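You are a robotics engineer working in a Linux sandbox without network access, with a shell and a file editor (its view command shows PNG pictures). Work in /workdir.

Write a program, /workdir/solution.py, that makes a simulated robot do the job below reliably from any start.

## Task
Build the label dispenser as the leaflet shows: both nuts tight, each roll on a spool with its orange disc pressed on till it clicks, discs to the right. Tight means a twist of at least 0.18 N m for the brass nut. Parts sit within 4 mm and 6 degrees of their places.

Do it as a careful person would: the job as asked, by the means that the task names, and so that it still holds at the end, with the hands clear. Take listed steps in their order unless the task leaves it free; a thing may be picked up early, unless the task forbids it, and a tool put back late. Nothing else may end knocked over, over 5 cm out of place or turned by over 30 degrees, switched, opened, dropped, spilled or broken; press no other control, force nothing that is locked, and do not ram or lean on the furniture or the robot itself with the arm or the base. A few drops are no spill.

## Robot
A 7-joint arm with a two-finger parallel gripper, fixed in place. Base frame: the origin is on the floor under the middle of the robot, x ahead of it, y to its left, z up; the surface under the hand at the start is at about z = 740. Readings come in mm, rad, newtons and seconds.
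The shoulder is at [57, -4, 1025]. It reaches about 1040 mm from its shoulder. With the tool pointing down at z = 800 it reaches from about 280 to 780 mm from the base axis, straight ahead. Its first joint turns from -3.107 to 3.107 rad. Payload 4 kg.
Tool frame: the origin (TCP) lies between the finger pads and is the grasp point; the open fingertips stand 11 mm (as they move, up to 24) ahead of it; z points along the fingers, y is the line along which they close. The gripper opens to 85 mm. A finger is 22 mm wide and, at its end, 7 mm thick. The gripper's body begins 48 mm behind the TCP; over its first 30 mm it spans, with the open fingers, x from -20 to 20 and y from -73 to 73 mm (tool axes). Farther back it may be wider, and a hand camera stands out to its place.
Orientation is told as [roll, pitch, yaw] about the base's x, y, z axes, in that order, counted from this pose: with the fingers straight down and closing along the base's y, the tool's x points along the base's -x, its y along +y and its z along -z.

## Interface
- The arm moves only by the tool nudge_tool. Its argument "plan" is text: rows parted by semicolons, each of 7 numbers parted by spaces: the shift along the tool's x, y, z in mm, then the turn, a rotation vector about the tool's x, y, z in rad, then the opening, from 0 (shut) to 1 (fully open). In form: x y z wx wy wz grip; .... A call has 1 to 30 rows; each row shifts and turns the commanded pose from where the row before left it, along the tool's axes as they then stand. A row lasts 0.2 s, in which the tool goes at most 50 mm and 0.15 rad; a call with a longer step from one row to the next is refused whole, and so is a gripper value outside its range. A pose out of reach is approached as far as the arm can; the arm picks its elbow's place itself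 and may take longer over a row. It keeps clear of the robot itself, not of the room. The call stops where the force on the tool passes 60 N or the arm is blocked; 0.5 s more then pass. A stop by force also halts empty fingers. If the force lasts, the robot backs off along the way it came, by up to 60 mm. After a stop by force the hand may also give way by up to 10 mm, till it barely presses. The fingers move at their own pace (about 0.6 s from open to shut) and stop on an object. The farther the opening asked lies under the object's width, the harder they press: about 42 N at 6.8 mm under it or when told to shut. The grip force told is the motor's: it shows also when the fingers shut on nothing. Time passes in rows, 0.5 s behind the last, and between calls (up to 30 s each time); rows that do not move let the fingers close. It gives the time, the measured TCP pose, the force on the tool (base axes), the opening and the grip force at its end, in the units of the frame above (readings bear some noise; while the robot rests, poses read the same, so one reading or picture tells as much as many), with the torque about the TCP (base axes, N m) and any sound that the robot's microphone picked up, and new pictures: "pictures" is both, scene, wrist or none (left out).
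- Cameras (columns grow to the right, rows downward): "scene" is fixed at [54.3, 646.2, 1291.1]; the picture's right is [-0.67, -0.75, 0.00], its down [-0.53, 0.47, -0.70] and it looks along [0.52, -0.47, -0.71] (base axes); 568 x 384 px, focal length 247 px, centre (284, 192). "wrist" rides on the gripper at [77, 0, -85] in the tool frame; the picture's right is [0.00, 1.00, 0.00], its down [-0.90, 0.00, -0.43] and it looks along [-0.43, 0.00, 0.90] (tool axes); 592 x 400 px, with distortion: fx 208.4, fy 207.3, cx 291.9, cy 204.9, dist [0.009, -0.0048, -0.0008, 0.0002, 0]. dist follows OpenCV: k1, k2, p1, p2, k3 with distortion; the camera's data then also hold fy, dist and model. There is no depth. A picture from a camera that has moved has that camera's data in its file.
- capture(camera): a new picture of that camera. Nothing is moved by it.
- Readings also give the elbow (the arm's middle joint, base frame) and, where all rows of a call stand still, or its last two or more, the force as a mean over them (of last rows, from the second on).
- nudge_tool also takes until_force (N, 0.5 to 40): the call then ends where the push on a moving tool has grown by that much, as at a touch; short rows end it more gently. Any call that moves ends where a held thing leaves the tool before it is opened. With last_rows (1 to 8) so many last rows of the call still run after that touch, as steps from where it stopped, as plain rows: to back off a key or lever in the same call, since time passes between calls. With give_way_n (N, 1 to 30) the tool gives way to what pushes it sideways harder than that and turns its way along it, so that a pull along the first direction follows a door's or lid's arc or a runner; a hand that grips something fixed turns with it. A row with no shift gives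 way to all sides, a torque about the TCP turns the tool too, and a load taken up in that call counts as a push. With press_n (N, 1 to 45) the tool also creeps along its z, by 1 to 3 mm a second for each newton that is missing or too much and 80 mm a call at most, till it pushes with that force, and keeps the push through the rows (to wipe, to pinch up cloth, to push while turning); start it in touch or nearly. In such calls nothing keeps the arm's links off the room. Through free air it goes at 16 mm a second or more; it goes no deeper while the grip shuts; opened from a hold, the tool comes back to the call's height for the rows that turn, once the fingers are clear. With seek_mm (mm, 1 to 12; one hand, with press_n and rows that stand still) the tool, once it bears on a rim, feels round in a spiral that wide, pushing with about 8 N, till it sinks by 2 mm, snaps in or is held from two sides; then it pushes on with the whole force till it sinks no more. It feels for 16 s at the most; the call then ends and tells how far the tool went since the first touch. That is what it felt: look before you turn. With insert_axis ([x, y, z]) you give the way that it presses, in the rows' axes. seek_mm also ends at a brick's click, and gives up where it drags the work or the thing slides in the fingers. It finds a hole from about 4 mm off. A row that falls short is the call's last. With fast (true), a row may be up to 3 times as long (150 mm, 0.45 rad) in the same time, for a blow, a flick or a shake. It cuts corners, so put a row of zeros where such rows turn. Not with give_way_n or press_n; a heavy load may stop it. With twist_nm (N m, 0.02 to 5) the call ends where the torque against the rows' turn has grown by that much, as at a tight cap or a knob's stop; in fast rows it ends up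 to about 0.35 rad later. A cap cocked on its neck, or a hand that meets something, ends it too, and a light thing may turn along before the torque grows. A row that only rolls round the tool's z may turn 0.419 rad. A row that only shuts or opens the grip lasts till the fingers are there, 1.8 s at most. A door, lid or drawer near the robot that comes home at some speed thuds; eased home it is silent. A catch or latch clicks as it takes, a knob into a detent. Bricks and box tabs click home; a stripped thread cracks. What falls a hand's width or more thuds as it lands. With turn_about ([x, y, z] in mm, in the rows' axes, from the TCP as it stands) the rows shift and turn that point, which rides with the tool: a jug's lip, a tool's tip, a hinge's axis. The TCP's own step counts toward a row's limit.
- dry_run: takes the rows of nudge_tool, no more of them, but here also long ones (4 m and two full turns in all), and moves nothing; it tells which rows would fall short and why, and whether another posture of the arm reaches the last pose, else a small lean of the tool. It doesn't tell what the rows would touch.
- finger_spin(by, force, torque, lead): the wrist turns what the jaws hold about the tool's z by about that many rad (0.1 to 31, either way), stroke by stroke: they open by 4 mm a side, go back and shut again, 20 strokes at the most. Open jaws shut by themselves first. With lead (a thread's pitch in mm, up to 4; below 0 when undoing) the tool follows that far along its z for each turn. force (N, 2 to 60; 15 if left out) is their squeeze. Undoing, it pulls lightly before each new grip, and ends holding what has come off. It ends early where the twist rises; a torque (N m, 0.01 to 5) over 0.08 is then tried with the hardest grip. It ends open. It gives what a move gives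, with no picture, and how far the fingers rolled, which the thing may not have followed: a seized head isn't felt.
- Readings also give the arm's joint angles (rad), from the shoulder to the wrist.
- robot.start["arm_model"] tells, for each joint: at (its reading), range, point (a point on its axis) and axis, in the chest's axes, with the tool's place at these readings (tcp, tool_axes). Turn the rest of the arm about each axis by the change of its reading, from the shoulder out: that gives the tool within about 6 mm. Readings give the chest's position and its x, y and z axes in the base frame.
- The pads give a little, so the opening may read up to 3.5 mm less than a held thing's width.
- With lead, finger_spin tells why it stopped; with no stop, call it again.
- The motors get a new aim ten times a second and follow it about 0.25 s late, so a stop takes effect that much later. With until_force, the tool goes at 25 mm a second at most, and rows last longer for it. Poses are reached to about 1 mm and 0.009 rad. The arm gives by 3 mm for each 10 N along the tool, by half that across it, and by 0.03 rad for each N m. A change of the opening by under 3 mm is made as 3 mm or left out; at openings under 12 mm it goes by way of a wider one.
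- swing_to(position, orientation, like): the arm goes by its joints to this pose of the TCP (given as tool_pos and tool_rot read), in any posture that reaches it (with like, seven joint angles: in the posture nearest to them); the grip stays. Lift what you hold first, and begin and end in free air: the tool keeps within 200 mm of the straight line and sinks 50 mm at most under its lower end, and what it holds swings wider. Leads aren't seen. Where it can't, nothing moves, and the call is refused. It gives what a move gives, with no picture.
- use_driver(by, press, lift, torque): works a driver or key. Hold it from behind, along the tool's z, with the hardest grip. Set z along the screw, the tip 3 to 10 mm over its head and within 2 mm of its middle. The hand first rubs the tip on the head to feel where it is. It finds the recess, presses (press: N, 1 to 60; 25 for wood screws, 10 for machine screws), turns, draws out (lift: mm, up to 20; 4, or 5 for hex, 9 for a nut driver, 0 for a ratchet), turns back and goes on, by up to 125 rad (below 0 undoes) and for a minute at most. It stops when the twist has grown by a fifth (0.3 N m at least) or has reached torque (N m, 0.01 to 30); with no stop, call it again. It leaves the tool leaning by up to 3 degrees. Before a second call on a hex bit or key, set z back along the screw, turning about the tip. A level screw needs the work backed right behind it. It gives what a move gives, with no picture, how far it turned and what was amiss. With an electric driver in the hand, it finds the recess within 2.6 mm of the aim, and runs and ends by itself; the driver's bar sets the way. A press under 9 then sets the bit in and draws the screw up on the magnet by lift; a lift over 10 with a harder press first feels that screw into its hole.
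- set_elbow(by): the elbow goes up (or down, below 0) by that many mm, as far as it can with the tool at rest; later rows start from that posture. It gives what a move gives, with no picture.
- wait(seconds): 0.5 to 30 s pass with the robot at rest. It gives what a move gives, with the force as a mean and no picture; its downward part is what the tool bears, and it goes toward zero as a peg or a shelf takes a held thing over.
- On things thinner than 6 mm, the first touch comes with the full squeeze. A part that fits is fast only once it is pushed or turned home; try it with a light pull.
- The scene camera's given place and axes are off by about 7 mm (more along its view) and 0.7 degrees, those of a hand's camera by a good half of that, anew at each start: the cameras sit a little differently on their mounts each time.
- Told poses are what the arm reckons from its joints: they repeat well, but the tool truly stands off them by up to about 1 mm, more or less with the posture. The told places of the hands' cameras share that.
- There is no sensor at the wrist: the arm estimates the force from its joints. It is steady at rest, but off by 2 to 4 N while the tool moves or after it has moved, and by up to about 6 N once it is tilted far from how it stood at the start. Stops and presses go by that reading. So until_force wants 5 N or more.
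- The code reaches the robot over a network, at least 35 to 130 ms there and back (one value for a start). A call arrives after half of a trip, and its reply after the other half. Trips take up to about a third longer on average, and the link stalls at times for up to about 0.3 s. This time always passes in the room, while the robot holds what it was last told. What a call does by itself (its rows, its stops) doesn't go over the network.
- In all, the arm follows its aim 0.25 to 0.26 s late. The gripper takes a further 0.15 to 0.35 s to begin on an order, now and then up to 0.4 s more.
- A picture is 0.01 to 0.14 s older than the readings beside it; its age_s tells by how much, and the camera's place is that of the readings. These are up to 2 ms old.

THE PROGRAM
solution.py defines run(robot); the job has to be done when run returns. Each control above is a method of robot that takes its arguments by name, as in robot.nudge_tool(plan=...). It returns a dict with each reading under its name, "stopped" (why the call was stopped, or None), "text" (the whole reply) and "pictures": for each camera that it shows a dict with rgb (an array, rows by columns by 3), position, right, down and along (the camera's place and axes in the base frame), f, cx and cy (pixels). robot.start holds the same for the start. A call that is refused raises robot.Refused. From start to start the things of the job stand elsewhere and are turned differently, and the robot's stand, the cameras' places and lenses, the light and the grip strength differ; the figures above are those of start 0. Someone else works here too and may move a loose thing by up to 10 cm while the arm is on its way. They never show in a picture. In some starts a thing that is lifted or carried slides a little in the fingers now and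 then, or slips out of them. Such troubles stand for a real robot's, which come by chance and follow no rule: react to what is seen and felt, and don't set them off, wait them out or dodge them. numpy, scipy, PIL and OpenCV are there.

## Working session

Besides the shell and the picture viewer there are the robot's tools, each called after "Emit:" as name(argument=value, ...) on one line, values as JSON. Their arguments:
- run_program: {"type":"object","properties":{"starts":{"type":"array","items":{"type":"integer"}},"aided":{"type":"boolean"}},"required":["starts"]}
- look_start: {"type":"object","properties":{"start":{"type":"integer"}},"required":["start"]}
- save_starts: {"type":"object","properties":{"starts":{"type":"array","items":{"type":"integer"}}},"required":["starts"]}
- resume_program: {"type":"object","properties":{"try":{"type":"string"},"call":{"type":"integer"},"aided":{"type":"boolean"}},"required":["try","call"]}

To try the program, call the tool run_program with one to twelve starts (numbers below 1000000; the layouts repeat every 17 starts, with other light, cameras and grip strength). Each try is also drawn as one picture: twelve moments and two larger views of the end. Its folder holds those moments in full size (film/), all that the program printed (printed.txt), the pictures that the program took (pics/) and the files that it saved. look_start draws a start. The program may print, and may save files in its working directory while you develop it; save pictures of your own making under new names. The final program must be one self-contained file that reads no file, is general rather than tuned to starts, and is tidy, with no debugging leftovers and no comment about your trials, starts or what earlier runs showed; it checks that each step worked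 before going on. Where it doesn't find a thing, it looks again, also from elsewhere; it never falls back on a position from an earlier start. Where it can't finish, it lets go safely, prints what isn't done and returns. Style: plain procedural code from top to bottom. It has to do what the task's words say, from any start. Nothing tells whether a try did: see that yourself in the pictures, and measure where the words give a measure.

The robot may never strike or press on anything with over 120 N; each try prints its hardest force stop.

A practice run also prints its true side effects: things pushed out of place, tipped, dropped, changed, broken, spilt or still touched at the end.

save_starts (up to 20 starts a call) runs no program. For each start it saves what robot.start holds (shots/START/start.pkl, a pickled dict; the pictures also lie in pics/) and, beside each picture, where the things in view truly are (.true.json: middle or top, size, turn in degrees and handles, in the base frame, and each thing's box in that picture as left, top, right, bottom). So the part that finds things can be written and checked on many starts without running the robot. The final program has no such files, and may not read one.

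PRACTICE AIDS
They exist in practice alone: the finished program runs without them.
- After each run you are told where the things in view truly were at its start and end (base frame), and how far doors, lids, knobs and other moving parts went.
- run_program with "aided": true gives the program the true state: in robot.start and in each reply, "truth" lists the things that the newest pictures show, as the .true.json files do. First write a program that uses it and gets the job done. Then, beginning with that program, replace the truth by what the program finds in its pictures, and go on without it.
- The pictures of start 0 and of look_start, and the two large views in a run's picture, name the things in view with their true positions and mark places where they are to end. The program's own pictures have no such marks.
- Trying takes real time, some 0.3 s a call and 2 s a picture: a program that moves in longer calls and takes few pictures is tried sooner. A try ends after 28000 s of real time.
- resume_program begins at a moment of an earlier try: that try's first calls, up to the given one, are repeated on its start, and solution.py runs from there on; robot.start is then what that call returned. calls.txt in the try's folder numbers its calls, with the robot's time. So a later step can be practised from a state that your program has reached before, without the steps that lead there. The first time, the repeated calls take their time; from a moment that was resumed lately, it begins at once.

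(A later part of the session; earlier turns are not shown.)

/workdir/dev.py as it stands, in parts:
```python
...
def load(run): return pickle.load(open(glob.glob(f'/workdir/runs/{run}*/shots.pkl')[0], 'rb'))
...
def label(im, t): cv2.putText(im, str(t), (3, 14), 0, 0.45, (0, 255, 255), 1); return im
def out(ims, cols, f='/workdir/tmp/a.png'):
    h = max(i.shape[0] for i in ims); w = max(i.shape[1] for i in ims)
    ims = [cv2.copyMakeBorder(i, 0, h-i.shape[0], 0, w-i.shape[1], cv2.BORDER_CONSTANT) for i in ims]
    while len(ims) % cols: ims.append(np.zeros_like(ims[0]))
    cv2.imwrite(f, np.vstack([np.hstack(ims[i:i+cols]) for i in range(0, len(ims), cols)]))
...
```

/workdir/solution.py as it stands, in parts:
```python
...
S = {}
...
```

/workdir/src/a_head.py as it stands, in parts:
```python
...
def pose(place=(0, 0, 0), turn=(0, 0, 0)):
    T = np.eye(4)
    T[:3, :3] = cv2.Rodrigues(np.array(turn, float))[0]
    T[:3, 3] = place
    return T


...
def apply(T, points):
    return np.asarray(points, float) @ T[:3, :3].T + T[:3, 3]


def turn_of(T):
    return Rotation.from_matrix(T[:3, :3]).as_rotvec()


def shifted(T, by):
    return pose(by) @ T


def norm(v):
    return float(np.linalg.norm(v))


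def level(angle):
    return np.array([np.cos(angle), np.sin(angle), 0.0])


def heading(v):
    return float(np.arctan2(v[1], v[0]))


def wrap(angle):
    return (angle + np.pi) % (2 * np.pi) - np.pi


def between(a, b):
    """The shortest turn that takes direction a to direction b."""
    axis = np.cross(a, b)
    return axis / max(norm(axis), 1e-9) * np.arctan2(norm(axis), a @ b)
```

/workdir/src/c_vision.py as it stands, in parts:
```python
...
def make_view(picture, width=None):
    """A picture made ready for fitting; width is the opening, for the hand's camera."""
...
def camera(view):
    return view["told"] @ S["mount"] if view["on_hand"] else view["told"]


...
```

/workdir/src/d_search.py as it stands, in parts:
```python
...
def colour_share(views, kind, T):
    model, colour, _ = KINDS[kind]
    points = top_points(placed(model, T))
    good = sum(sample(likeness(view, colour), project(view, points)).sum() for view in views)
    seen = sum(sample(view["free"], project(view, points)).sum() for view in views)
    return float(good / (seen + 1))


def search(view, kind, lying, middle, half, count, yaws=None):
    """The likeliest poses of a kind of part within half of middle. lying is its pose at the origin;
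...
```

View /workdir/tmp/a.png

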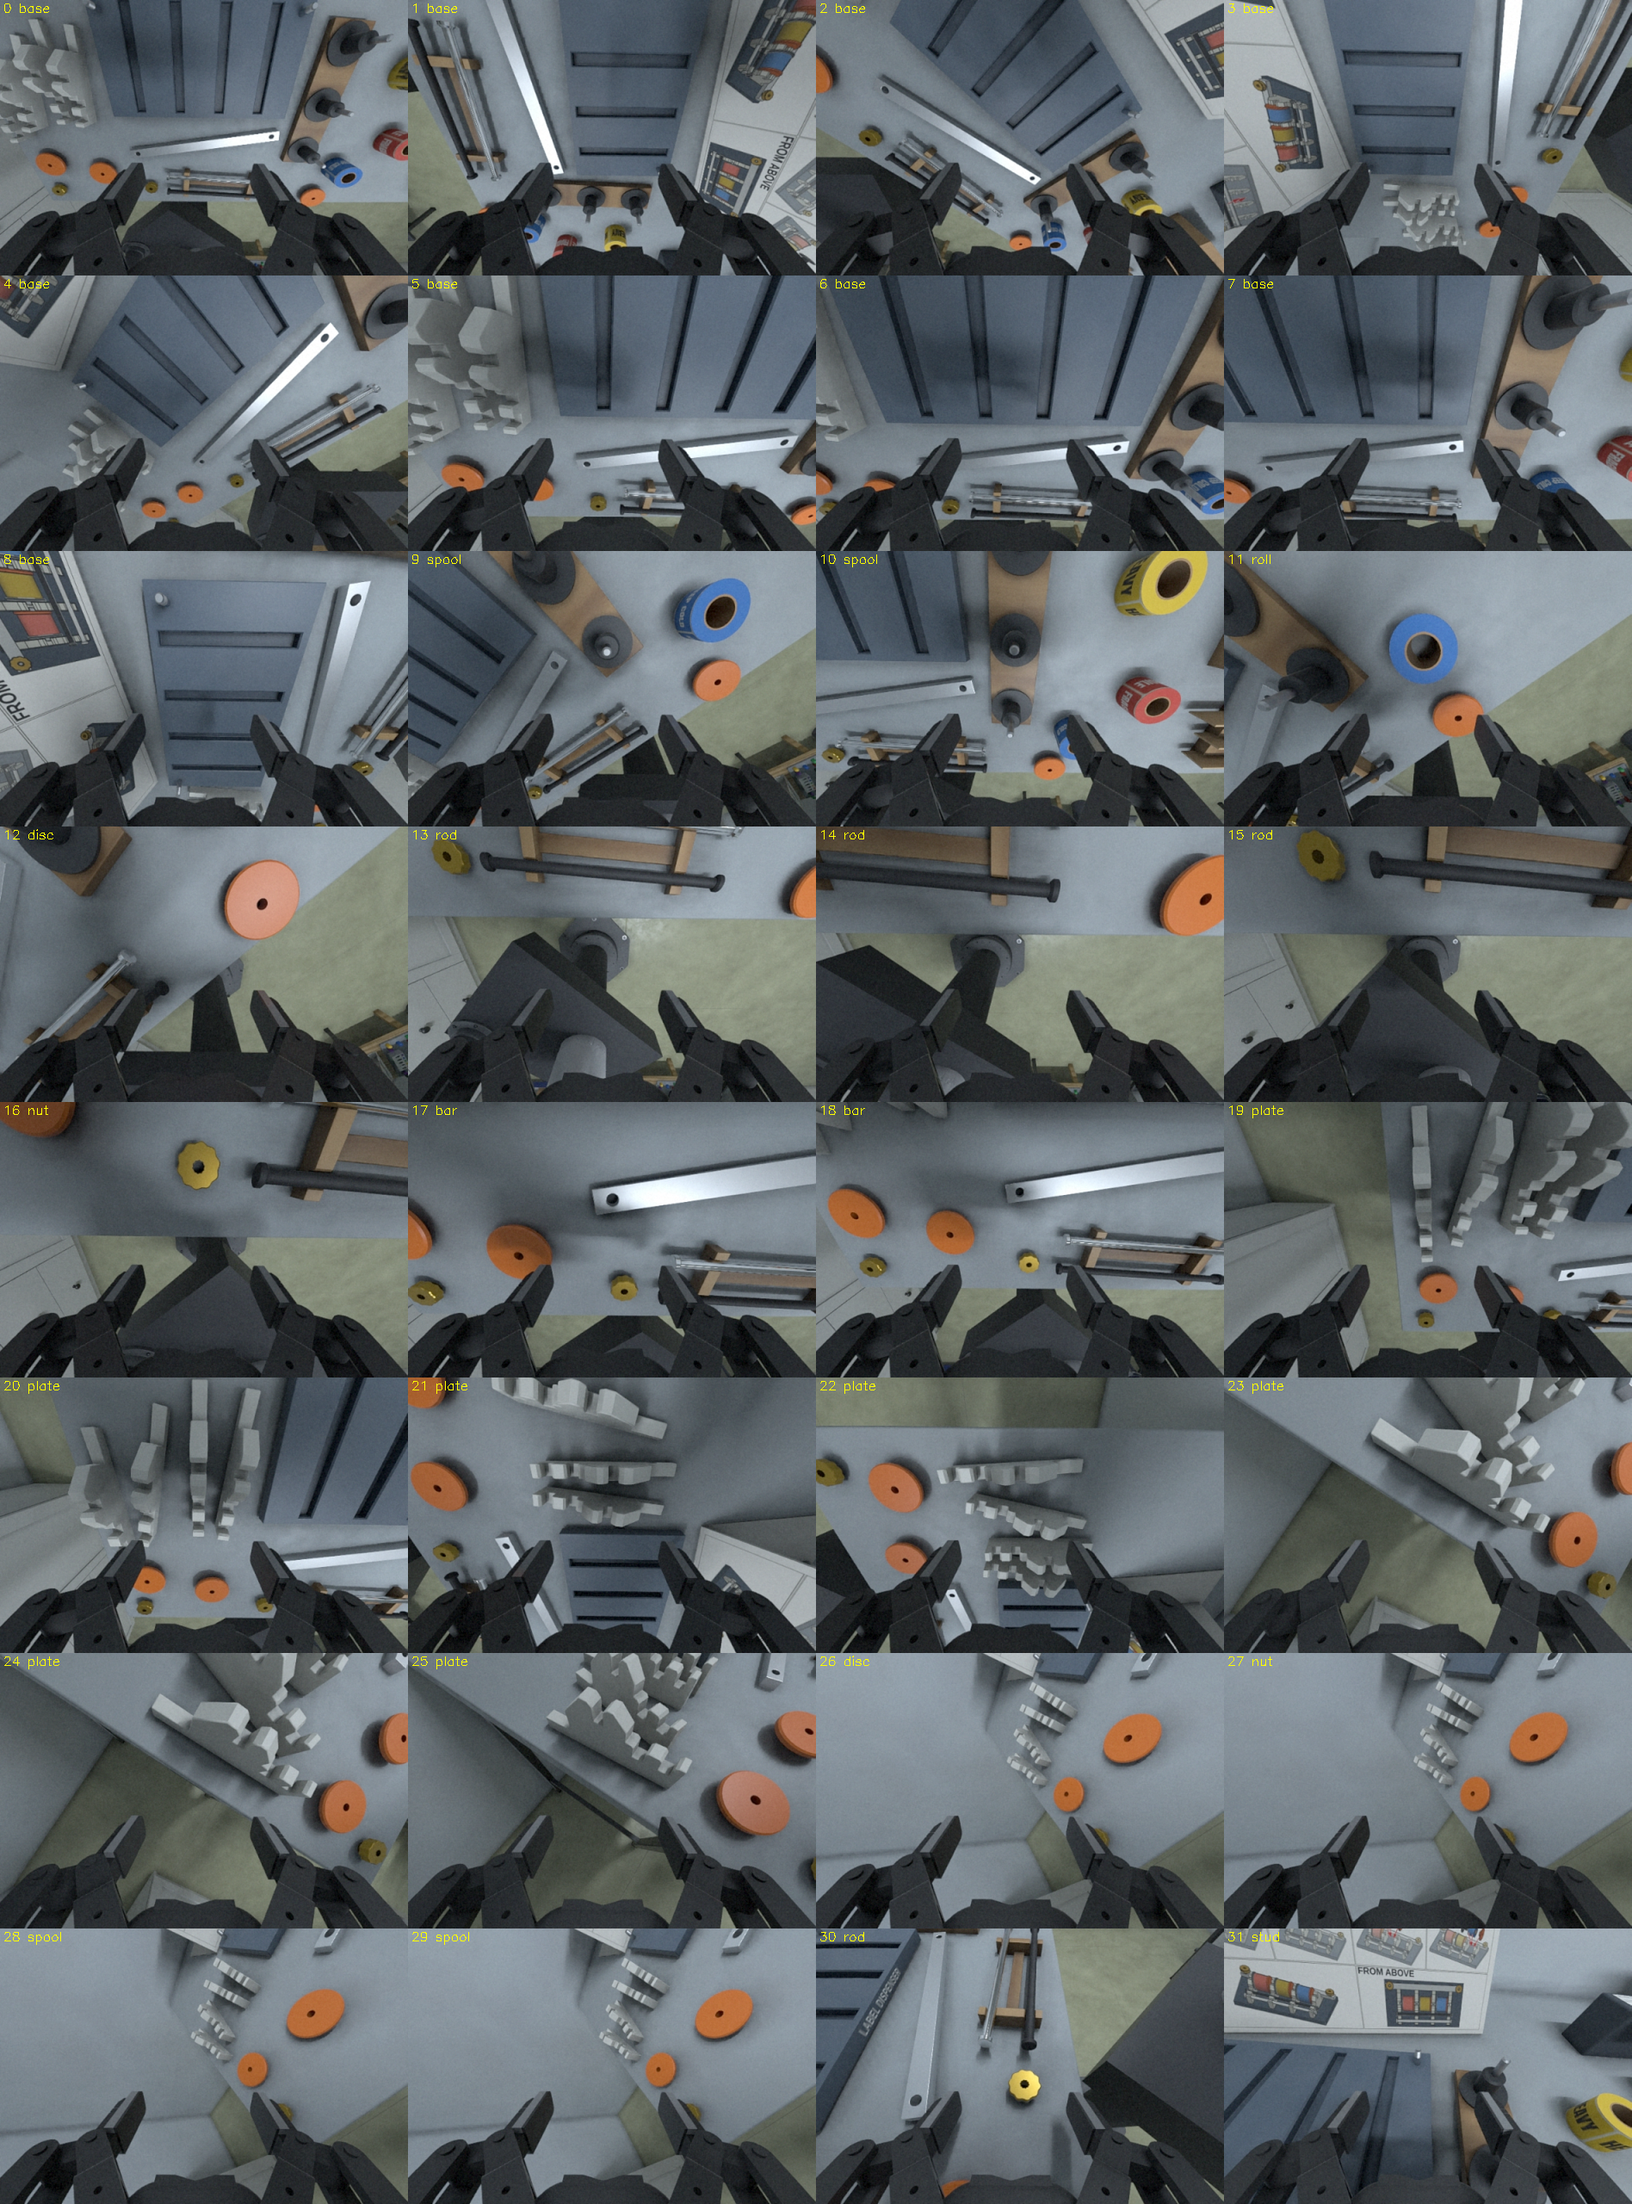

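```bash
cd /workdir && cat > src/e_motion.py <<'E'
# ---------------------------------------------------------------- moving the arm

OPEN = 85.0
WRIST = 310.0                   # from the wrist's middle joint to the TCP
NEAREST, FARTHEST = 285.0, 710.0  # the wrist's useful distances from the shoulder


class Trouble(Exception):
    """A step did not work."""


def note(reply):
    S["reply"], S["width"] = reply, reply["gripper_width"]
    S["tool"] = pose(reply["tool_pos"], Rotation.from_euler("xyz", reply["tool_rot"]).as_rotvec()) @ pose(turn=np.pi * Y)
    return reply


def hand(place, azimuth, lean=(0, 0, 0)):
    """The tool pointing down with its camera toward azimuth, then turned by lean."""
    return pose(place, lean) @ pose(turn=azimuth * Z) @ pose(turn=np.pi * X)


def lean_and_azimuth(T):
    lean = between(-Z, T[:3, 2])
    return lean, heading(apply(pose(turn=-lean), T[:3, 0]))


def arm_to(T):
    """From the shoulder to the wrist, with the tool at T."""
    return T[:3, 3] - WRIST * T[:3, 2] - S["shoulder"]


def outward(place):
    return heading(place - S["shoulder"])


def turned_about(T, pivot, turn):
    return pose(pivot, turn) @ pose(-np.array(pivot)) @ T


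def within_reach(T, pivot):
    """T, leant about pivot as little as it takes for the arm to get there."""
    for _ in range(120):
        arm = arm_to(T)
        if norm(arm) <= FARTHEST:
            break
        T = turned_about(T, pivot, 0.01 * np.cross(level(heading(arm)), Z))
    return T


def glide(start, goal, stride=45.0, roll=None):
    """Poses for a straight move that begins and ends softly."""
    (lean0, azimuth0), (lean1, azimuth1) = lean_and_azimuth(start), lean_and_azimuth(goal)
    roll = wrap(azimuth1 - azimuth0) if roll is None else roll
    length = max(norm(goal[:3, 3] - start[:3, 3]) / stride, np.hypot(norm(lean1 - lean0), roll) / 0.13)
    steps = np.ones(int(np.ceil(length)) + 1 if length > 0.3 else 1)
    steps[[0, -1]] = 0.5
    return [hand(start[:3, 3] + k * (goal[:3, 3] - start[:3, 3]), azimuth0 + k * roll, lean0 + k * (lean1 - lean0))
            for k in np.cumsum(steps) / steps.sum()]


def nudge(poses, opening=None, **options):
    """Takes the tool through the poses. Tells whether it got through without a stop."""
    S["opening"] = S["opening"] if opening is None else float(np.clip(opening, 0, OPEN))
    steps = [inv(a) @ b for a, b in zip([S["tool"], *poses], poses)]
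    rows = [" ".join(f"{v:.4f}" for v in (*step[:3, 3], *turn_of(step), S["opening"] / OPEN)) for step in steps]
    for first in range(0, len(rows), 30):
        reply = note(S["robot"].nudge_tool(plan="; ".join(rows[first:first + 30]), **options))
        if reply["stopped"] or "stopped in row" in reply["text"]:
            return False
    return True


def off(T):
    """How far the tool is from T, with a turn counted at 100 mm from the TCP."""
    return max(norm(T[:3, 3] - S["tool"][:3, 3]), 100 * norm(turn_of(inv(T) @ S["tool"])))


def move(T, opening=None, within=15.0):
    """A straight move through free air, corrected until the tool is that near to T."""
    for _ in range(4):
        if not nudge(glide(S["tool"], T), opening):
            raise Trouble("the arm was stopped on its way")
        if off(T) < within:
            return
    if off(T) > within + 2:
        raise Trouble("the arm does not reach its aim")


def set_fingers(opening):
    nudge([S["tool"]], opening)


def at_height(T, z):
    return shifted(T, max(z - T[2, 3], 0) * Z)


def lift_elbow():
    arm, upper = arm_to(S["tool"]), np.array(S["reply"]["elbow"]) - S["shoulder"]
    if abs(upper @ level(heading(arm) + np.pi / 2)) > 70:
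        note(S["robot"].set_elbow(by=200))


def travel(goal, height, opening=None):
    """Up to the height over the table, across and down to goal, rolling the way that the last joint allows."""
    start = S["tool"]
    begin, end = at_height(start, TABLE + height), at_height(goal, TABLE + height)
    roll = wrap(lean_and_azimuth(goal)[1] - lean_and_azimuth(start)[1])
    now = lean_and_azimuth(start)[1] - heading(arm_to(start))
    joint = S["reply"]["joint angles"][6]
    then = joint + wrap(now - joint) + roll - wrap(heading(arm_to(goal)) - heading(arm_to(start)))
    if abs(then) > np.pi:
        roll -= 2 * np.pi * np.sign(then)
    poses = glide(start, begin) + glide(begin, end, 40.0, roll)
    for i, T in enumerate(poses):
        arm = arm_to(T)
        flat = norm(arm[:2])
        allowed = np.clip(flat, np.sqrt(max(NEAREST ** 2 - arm[2] ** 2, 0)), np.sqrt((FARTHEST + 8) ** 2 - arm[2] ** 2))
        poses[i] = shifted(T, (allowed - flat) * level(heading(arm)))
    if not nudge(poses, opening):
        raise Trouble("the arm was stopped on its way")
    lift_elbow()
    if off(end) > 15:
        move(end)
    if off(goal) > 5:
        move(goal)


def look():
    return make_view(S["robot"].capture(camera="wrist")["pictures"]["wrist"], S["width"])


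def look_over(place, height, azimuth=None):
    """A picture from over a place on the table."""
    place = np.array([place[0], place[1], TABLE])
    T = within_reach(hand(place + height * Z, outward(place) if azimuth is None else azimuth), place)
    travel(T, 130, OPEN)
    return look()


E
cat > src/f_find.py <<'E'
# ---------------------------------------------------------------- the base and the camera's mount

def base_in(view, middle, half):
    """The base's pose in a picture, its back away from the robot, or None."""
    for T in search(view, "base", pose(TABLE * Z), middle, half, 3):
        if T[:3, 1] @ (T[:3, 3] - S["shoulder"]) < 0:
            T = T @ pose(turn=np.pi * Z)
        T, quality = fit([view], BASE, T, (8, 8, 6, 0.015, 0.015, 0.04))
        if quality > 0.4 and colour_share([view], "base", T) > 0.4:
            return T
    return None


def calibrate(views, T):
    """Finds how the camera sits on the hand, and the base's pose, from views of the base."""
    seen = [camera(view) @ pose() for view in views]
    return T


E
cat > dev_tail.py <<'E'


# ---------------------------------------------------------------- development only
import pickle as _pickle, time as _time
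np.set_printoptions(suppress=True, precision=2, linewidth=200)
_shots = []
def log(*a):
    with open('log.txt', 'a') as f: print(*a, file=f)
def xyz(T): return np.r_[T[:3, 3], np.degrees(heading(T[:3, 0]))]
class _Spy:
    def __init__(self, robot): self.r = robot; self.start = robot.start; self.Refused = robot.Refused; self.n = 0
    def __getattr__(self, name):
        def call(**kw):
            import traceback
            where = '>'.join(f.name for f in traceback.extract_stack()[:-1] if f.name in globals() and f.name not in ('run', '_run', 'nudge', 'call'))
            self.n += 1
            try: r = getattr(self.r, name)(**kw)
            except Exception as e:
                log('#%d' % self.n, where, name, 'REFUSED', e); raise
            extra = [l for l in r['text'].split('\n') if l.split(':')[0] not in r and 'pics/' not in l and l.strip()]
            if name == 'capture':
                _shots.append(dict(name=where, n=self.n, pic=r['pictures'][kw['camera']], width=S.get('width') if kw['camera'] == 'wrist' else None, truth=r.get('truth'), state=_state()))
                with open('shots.pkl', 'ab') as f: _pickle.dump(_shots.pop(), f)
                self.k = getattr(self, 'k', -1) + 1
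                log('#%d' % self.n, where, 'PIC', self.k)
            else:
                opts = {k: v for k, v in kw.items() if k != 'plan'}
                rows = kw['plan'].count(';') + 1 if 'plan' in kw else name
                log('#%d' % self.n, where, rows, opts or '', 't%.0f' % r.get('clock', 0), r.get('tool_pos'), 'F', r.get('force'), 'M', r.get('wrist_torque'), 'w', r.get('gripper_width'), r.get('grasp_force'), 'q', np.round(r.get('joint angles', 0), 1), r['stopped'] or '', ' | '.join(extra))
            return r
        return call
def _state():
    import copy
    return copy.deepcopy({k: v for k, v in S.items() if k not in ('robot', 'reply', 'views')})
_run = run
def run(robot):
    t = _time.time()
    _run(_Spy(robot))
    log('real', round(_time.time() - t), 'cpu', round(_time.process_time()))
E
cat > mk.sh <<'E'
#!/bin/bash
# mk.sh [main-file]: development build
cd /workdir; cat src/[a-y]_*.py ${1:-src/z_run.py} dev_tail.py > solution.py; python -m py_compile solution.py && wc -l solution.py
E
chmod +x mk.sh
cat > x1.py <<'E'
def run(robot):
    S.update(robot=robot, mount=np.eye(4), opening=OPEN)
    note(robot.start)
    joints = robot.start["arm_model"]["point"]
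    S["shoulder"] = np.array(robot.start["chest position"]) + (*joints[0][:2], joints[1][2])
    B = base_in(make_view(robot.start["pictures"]["scene"]), (400, 100), 800)
    log(xyz(B))
    back = heading(B[:3, 1])
    for u, v, h, az in ((0, -40, 220, 0), (-260, -110, 200, 0), (-40, 0, 140, 1.5), (0, 0, 110, 0), (40, 0, 140, -1.5), (300, -40, 220, 0)):
        look_over(apply(B, (u, v, 0)), h, back + az)
E
./mk.sh x1.py
```

```text
653 solution.py
```

Emit:
run_program(starts=[17,28], aided=true)

```text
start 17: the program crashed; ended at 5 s after 2 calls; force stops 0; side effects: none; picture: runs/008_start17/film.png
truly, at the start (base frame, mm): dispenser base middle [469.0, 405.0, 763.0], turned -45.0 degrees; side plate middle [187.0, 609.0, 769.0], turned -41.0 degrees; side plate middle [239.0, 585.0, 769.0], turned -57.0 degrees; side plate middle [288.0, 559.0, 769.0], turned -45.0 degrees; side plate middle [312.0, 528.0, 769.0], turned -52.0 degrees; locking bar middle [371.0, 298.0, 746.0], turned -36.0 degrees; steel rod middle [339.0, 210.0, 757.0], turned 41.0 degrees; rubber rod middle [306.0, 181.0, 757.0], turned 41.0 degrees; spool middle [510.0, 150.0, 780.0], turned -48.0 degrees; red label roll middle [649.0, 35.0, 760.0], turned 129.0 degrees; spool middle [576.0, 210.0, 780.0], turned -48.0 degrees; yellow label roll middle [709.0, 153.0, 760.0], turned 80.0 degrees; spool middle [643.0, 270.0, 780.0], turned -48.0 degrees; blue label roll middle [540.0, 46.0, 760.0], turned 162.0 degrees; brass nut middle [38.0, 452.0, 747.0], turned 39.0 degrees; brass nut middle [204.0, 301.0, 747.0], turned -89.0 degrees
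truly, at the end (base frame, mm): dispenser base middle [469.0, 405.0, 763.0], turned -45.0 degrees; side plate middle [187.0, 609.0, 769.0], turned -41.0 degrees; side plate middle [239.0, 585.0, 769.0], turned -57.0 degrees; side plate middle [288.0, 559.0, 769.0], turned -45.0 degrees; side plate middle [312.0, 528.0, 769.0], turned -52.0 degrees; locking bar middle [371.0, 298.0, 746.0], turned -36.0 degrees; steel rod middle [339.0, 210.0, 757.0], turned 41.0 degrees; rubber rod middle [306.0, 181.0, 757.0], turned 41.0 degrees; spool middle [510.0, 150.0, 780.0], turned -48.0 degrees; red label roll middle [649.0, 35.0, 760.0], turned 129.0 degrees; spool middle [576.0, 210.0, 780.0], turned -48.0 degrees; yellow label roll middle [709.0, 153.0, 760.0], turned 80.0 degrees; spool middle [643.0, 270.0, 780.0], turned -48.0 degrees; blue label roll middle [540.0, 46.0, 760.0], turned 162.0 degrees; brass nut middle [38.0, 452.0, 747.0], turned 39.0 degrees; brass nut middle [204.0, 301.0, 747.0], turned -89.0 degrees
Traceback (most recent call last):
  File "solution.py", line 652, in run
    _run(_Spy(robot))
    ~~~~^^^^^^^^^^^^^
  File "solution.py", line 614, in run
    look_over(apply(B, (u, v, 0)), h, back + az)
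    ~~~~~~~~~^^^^^^^^^^^^^^^^^^^^^^^^^^^^^^^^^^^
  File "solution.py", line 583, in look_over
    return look()
  File "solution.py", line 575, in look
    return make_view(S["robot"].capture(camera="wrist")["pictures"]["wrist"], S["width"])
                     ~~~~~~~~~~~~~~~~~~^^^^^^^^^^^^^^^^
  File "solution.py", line 638, in call
    self.k = getattr(self, 'k', -1) + 1
             ~~~~~~~~~~~~~~~~~~~~~~~^~~
TypeError: unsupported operand type(s) for +: 'function' and 'int'

start 28: the program crashed; ended at 5 s after 2 calls; force stops 0; side effects: none; picture: runs/008_start28/film.png
truly, at the start (base frame, mm): dispenser base middle [562.0, 438.0, 763.0], turned -43.0 degrees; side plate middle [350.0, 694.0, 769.0], turned -37.0 degrees; side plate middle [383.0, 653.0, 769.0], turned -46.0 degrees; side plate middle [377.0, 585.0, 769.0], turned -50.0 degrees; side plate middle [429.0, 575.0, 769.0], turned -43.0 degrees; locking bar middle [474.0, 317.0, 746.0], turned -43.0 degrees; steel rod middle [423.0, 281.0, 757.0], turned 37.0 degrees; rubber rod middle [388.0, 254.0, 757.0], turned 37.0 degrees; spool middle [623.0, 169.0, 780.0], turned -43.0 degrees; red label roll middle [784.0, 129.0, 760.0], turned 25.0 degrees; spool middle [685.0, 234.0, 780.0], turned -43.0 degrees; yellow label roll middle [817.0, 223.0, 760.0], turned -145.0 degrees; spool middle [747.0, 299.0, 780.0], turned -43.0 degrees; blue label roll middle [752.0, 31.0, 760.0], turned 130.0 degrees; brass nut middle [154.0, 488.0, 747.0], turned 89.0 degrees; brass nut middle [256.0, 378.0, 747.0], turned 22.0 degrees
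truly, at the end (base frame, mm): dispenser base middle [562.0, 438.0, 763.0], turned -43.0 degrees; side plate middle [350.0, 694.0, 769.0], turned -37.0 degrees; side plate middle [383.0, 653.0, 769.0], turned -46.0 degrees; side plate middle [377.0, 585.0, 769.0], turned -50.0 degrees; side plate middle [429.0, 575.0, 769.0], turned -43.0 degrees; locking bar middle [474.0, 317.0, 746.0], turned -43.0 degrees; steel rod middle [423.0, 281.0, 757.0], turned 37.0 degrees; rubber rod middle [388.0, 254.0, 757.0], turned 37.0 degrees; spool middle [623.0, 169.0, 780.0], turned -43.0 degrees; red label roll middle [784.0, 129.0, 760.0], turned 25.0 degrees; spool middle [685.0, 234.0, 780.0], turned -43.0 degrees; yellow label roll middle [817.0, 223.0, 760.0], turned -145.0 degrees; spool middle [747.0, 299.0, 780.0], turned -43.0 degrees; blue label roll middle [752.0, 31.0, 760.0], turned 130.0 degrees; brass nut middle [154.0, 488.0, 747.0], turned 89.0 degrees; brass nut middle [256.0, 378.0, 747.0], turned 22.0 degrees
Traceback (most recent call last):
  File "solution.py", line 652, in run
    _run(_Spy(robot))
    ~~~~^^^^^^^^^^^^^
  File "solution.py", line 614, in run
    look_over(apply(B, (u, v, 0)), h, back + az)
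    ~~~~~~~~~^^^^^^^^^^^^^^^^^^^^^^^^^^^^^^^^^^^
  File "solution.py", line 583, in look_over
    return look()
  File "solution.py", line 575, in look
    return make_view(S["robot"].capture(camera="wrist")["pictures"]["wrist"], S["width"])
                     ~~~~~~~~~~~~~~~~~~^^^^^^^^^^^^^^^^
  File "solution.py", line 638, in call
    self.k = getattr(self, 'k', -1) + 1
             ~~~~~~~~~~~~~~~~~~~~~~~^~~
TypeError: unsupported operand type(s) for +: 'function' and 'int'
```

```bash
cd /workdir && sed -i "s/self.n = 0$/self.n = 0; self.k = -1/; s/self.k = getattr(self, 'k', -1) + 1/self.k += 1/" dev_tail.py && ./mk.sh x1.py && cat >> dev.py <<'E'
def shots(run, start=''):
    f = open(sorted(glob.glob(f'/workdir/runs/{int(run):03d}_start{start if start != "" else "*"}/shots.pkl'))[0], 'rb'); o = []
    while True:
        try: o.append(pickle.load(f))
        except EOFError: return o
def vw(s): return make_view(s['pic'], s['width'])
def plain(s, sc=1.0, t=''):
    return label(cv2.resize((255*(s['pic']['rgb'][:, :, ::-1]/255.)**0.75).astype('uint8'), None, fx=sc, fy=sc, interpolation=cv2.INTER_AREA if sc < 1 else cv2.INTER_CUBIC), t)
E
cat > sh.py <<'E'
import sys
from dev import *
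# sh.py run start scale cols idx...
sh = shots(sys.argv[1], sys.argv[2]); idx = [int(i) for i in sys.argv[5:]] or range(len(sh))
out([plain(sh[i], float(sys.argv[3]), f"{i} {sh[i]['name'][-40:]}") for i in idx], int(sys.argv[4]))
E
```

```text
653 solution.py
```

Emit:
run_program(starts=[28], aided=true)

```text
start 28: the program ran to its end; ended at 24 s after 13 calls; force stops 0; side effects: none; picture: runs/009_start28/film.png
truly, at the start (base frame, mm): dispenser base middle [562.0, 438.0, 763.0], turned -43.0 degrees; side plate middle [350.0, 694.0, 769.0], turned -37.0 degrees; side plate middle [383.0, 653.0, 769.0], turned -46.0 degrees; side plate middle [377.0, 585.0, 769.0], turned -50.0 degrees; side plate middle [429.0, 575.0, 769.0], turned -43.0 degrees; locking bar middle [474.0, 317.0, 746.0], turned -43.0 degrees; steel rod middle [423.0, 281.0, 757.0], turned 37.0 degrees; rubber rod middle [388.0, 254.0, 757.0], turned 37.0 degrees; spool middle [623.0, 169.0, 780.0], turned -43.0 degrees; red label roll middle [784.0, 129.0, 760.0], turned 25.0 degrees; spool middle [685.0, 234.0, 780.0], turned -43.0 degrees; yellow label roll middle [817.0, 223.0, 760.0], turned -145.0 degrees; spool middle [747.0, 299.0, 780.0], turned -43.0 degrees; blue label roll middle [752.0, 31.0, 760.0], turned 130.0 degrees; brass nut middle [154.0, 488.0, 747.0], turned 89.0 degrees; brass nut middle [256.0, 378.0, 747.0], turned 22.0 degrees
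truly, at the end (base frame, mm): dispenser base middle [562.0, 438.0, 763.0], turned -43.0 degrees; side plate middle [350.0, 694.0, 769.0], turned -37.0 degrees; side plate middle [383.0, 653.0, 769.0], turned -46.0 degrees; side plate middle [377.0, 585.0, 769.0], turned -50.0 degrees; side plate middle [429.0, 575.0, 769.0], turned -43.0 degrees; locking bar middle [474.0, 317.0, 746.0], turned -43.0 degrees; steel rod middle [423.0, 281.0, 757.0], turned 37.0 degrees; rubber rod middle [388.0, 254.0, 757.0], turned 37.0 degrees; spool middle [623.0, 169.0, 780.0], turned -43.0 degrees; red label roll middle [784.0, 129.0, 760.0], turned 25.0 degrees; spool middle [685.0, 234.0, 780.0], turned -43.0 degrees; yellow label roll middle [817.0, 223.0, 760.0], turned -145.0 degrees; spool middle [747.0, 299.0, 780.0], turned -43.0 degrees; blue label roll middle [752.0, 31.0, 760.0], turned 130.0 degrees; brass nut middle [154.0, 488.0, 747.0], turned 89.0 degrees; brass nut middle [256.0, 378.0, 747.0], turned 22.0 degrees
```

```bash
cd /workdir && cat runs/009_start28/log.txt && python sh.py 9 28 0.9 3
```

```text
[563.84 433.97 739.83 -43.47]
#1 look_over>travel 20  t5 [535.9, 405.2, 960.2] F [0.1, -0.2, -0.8] M [0.15, -0.07, 0.18] w 85.0 0.0 q [ 0.6  0.9 -0.2  0.8  0.1  1.5  0. ]  
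#2 look_over>look PIC 0
#3 look_over>travel 9  t8 [299.3, 532.9, 938.6] F [0.4, -0.7, -2.4] M [0.22, 0.06, 0.02] w 85.0 0.1 q [ 1.1  0.8 -0.2  1.1  0.2  1.3 -0.4]  
#4 look_over>look PIC 1
#5 look_over>travel 14  t11 [535.3, 461.9, 880.0] F [-1.3, 0.0, -0.7] M [0.18, -0.24, 0.1] w 85.0 0.1 q [ 0.6  1.  -0.5  0.8  0.4  1.4  1.4]  
#6 look_over>look PIC 2
#7 look_over>travel 14  t15 [563.6, 434.4, 869.8] F [-0.7, 0.3, -1.7] M [0.01, -0.19, 0.03] w 85.0 0.1 q [ 0.6  1.  -0.2  0.8  0.2  1.4  0. ]  
#8 look_over>travel>move 2  t16 [564.4, 433.4, 850.2] F [-0.5, -0.7, -0.2] M [0.2, -0.23, 0.16] w 85.0 0.1 q [ 0.6  1.  -0.2  0.8  0.2  1.3  0. ]  
#9 look_over>look PIC 3
#10 look_over>travel 15  t20 [592.8, 406.9, 879.8] F [0.2, -0.5, -0.4] M [0.14, 0.11, -0.02] w 85.0 0.1 q [ 0.7  1.   0.   0.7 -0.   1.4 -1.3]  
#11 look_over>look PIC 4
#12 look_over>travel 14  t24 [730.9, 191.0, 958.8] F [0.1, -0.5, -1.0] M [0.19, 0.06, -0.01] w 85.0 0.0 q [ 0.2  1.  -0.2  0.6  0.2  1.5  0.5]  
#13 look_over>look PIC 5
real 20 cpu 1
```

View /workdir/tmp/a.png

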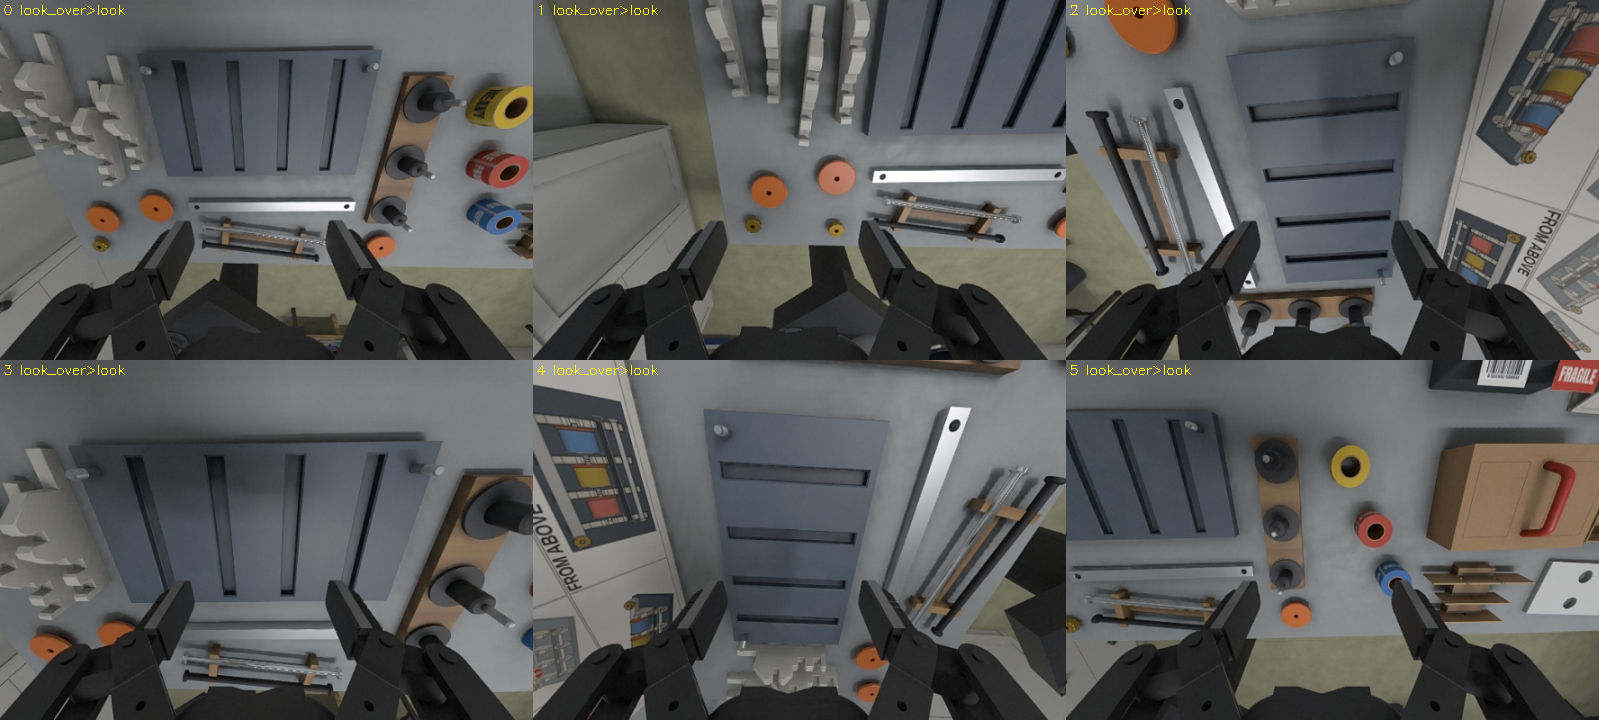

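```bash
cd /workdir && sed -i 's/for u, v, h, az in .*/for u, v, h, az in ((0, -20, 220, 0), (-270, 10, 200, 0), (-240, -200, 170, 0), (0, -180, 170, 0), (-40, 0, 140, 1.5), (0, 0, 110, 0), (40, 0, 140, -1.5), (290, 50, 220, 0), (290, -130, 220, 0)):/' x1.py && ./mk.sh x1.py
```

```text
653 solution.py
```

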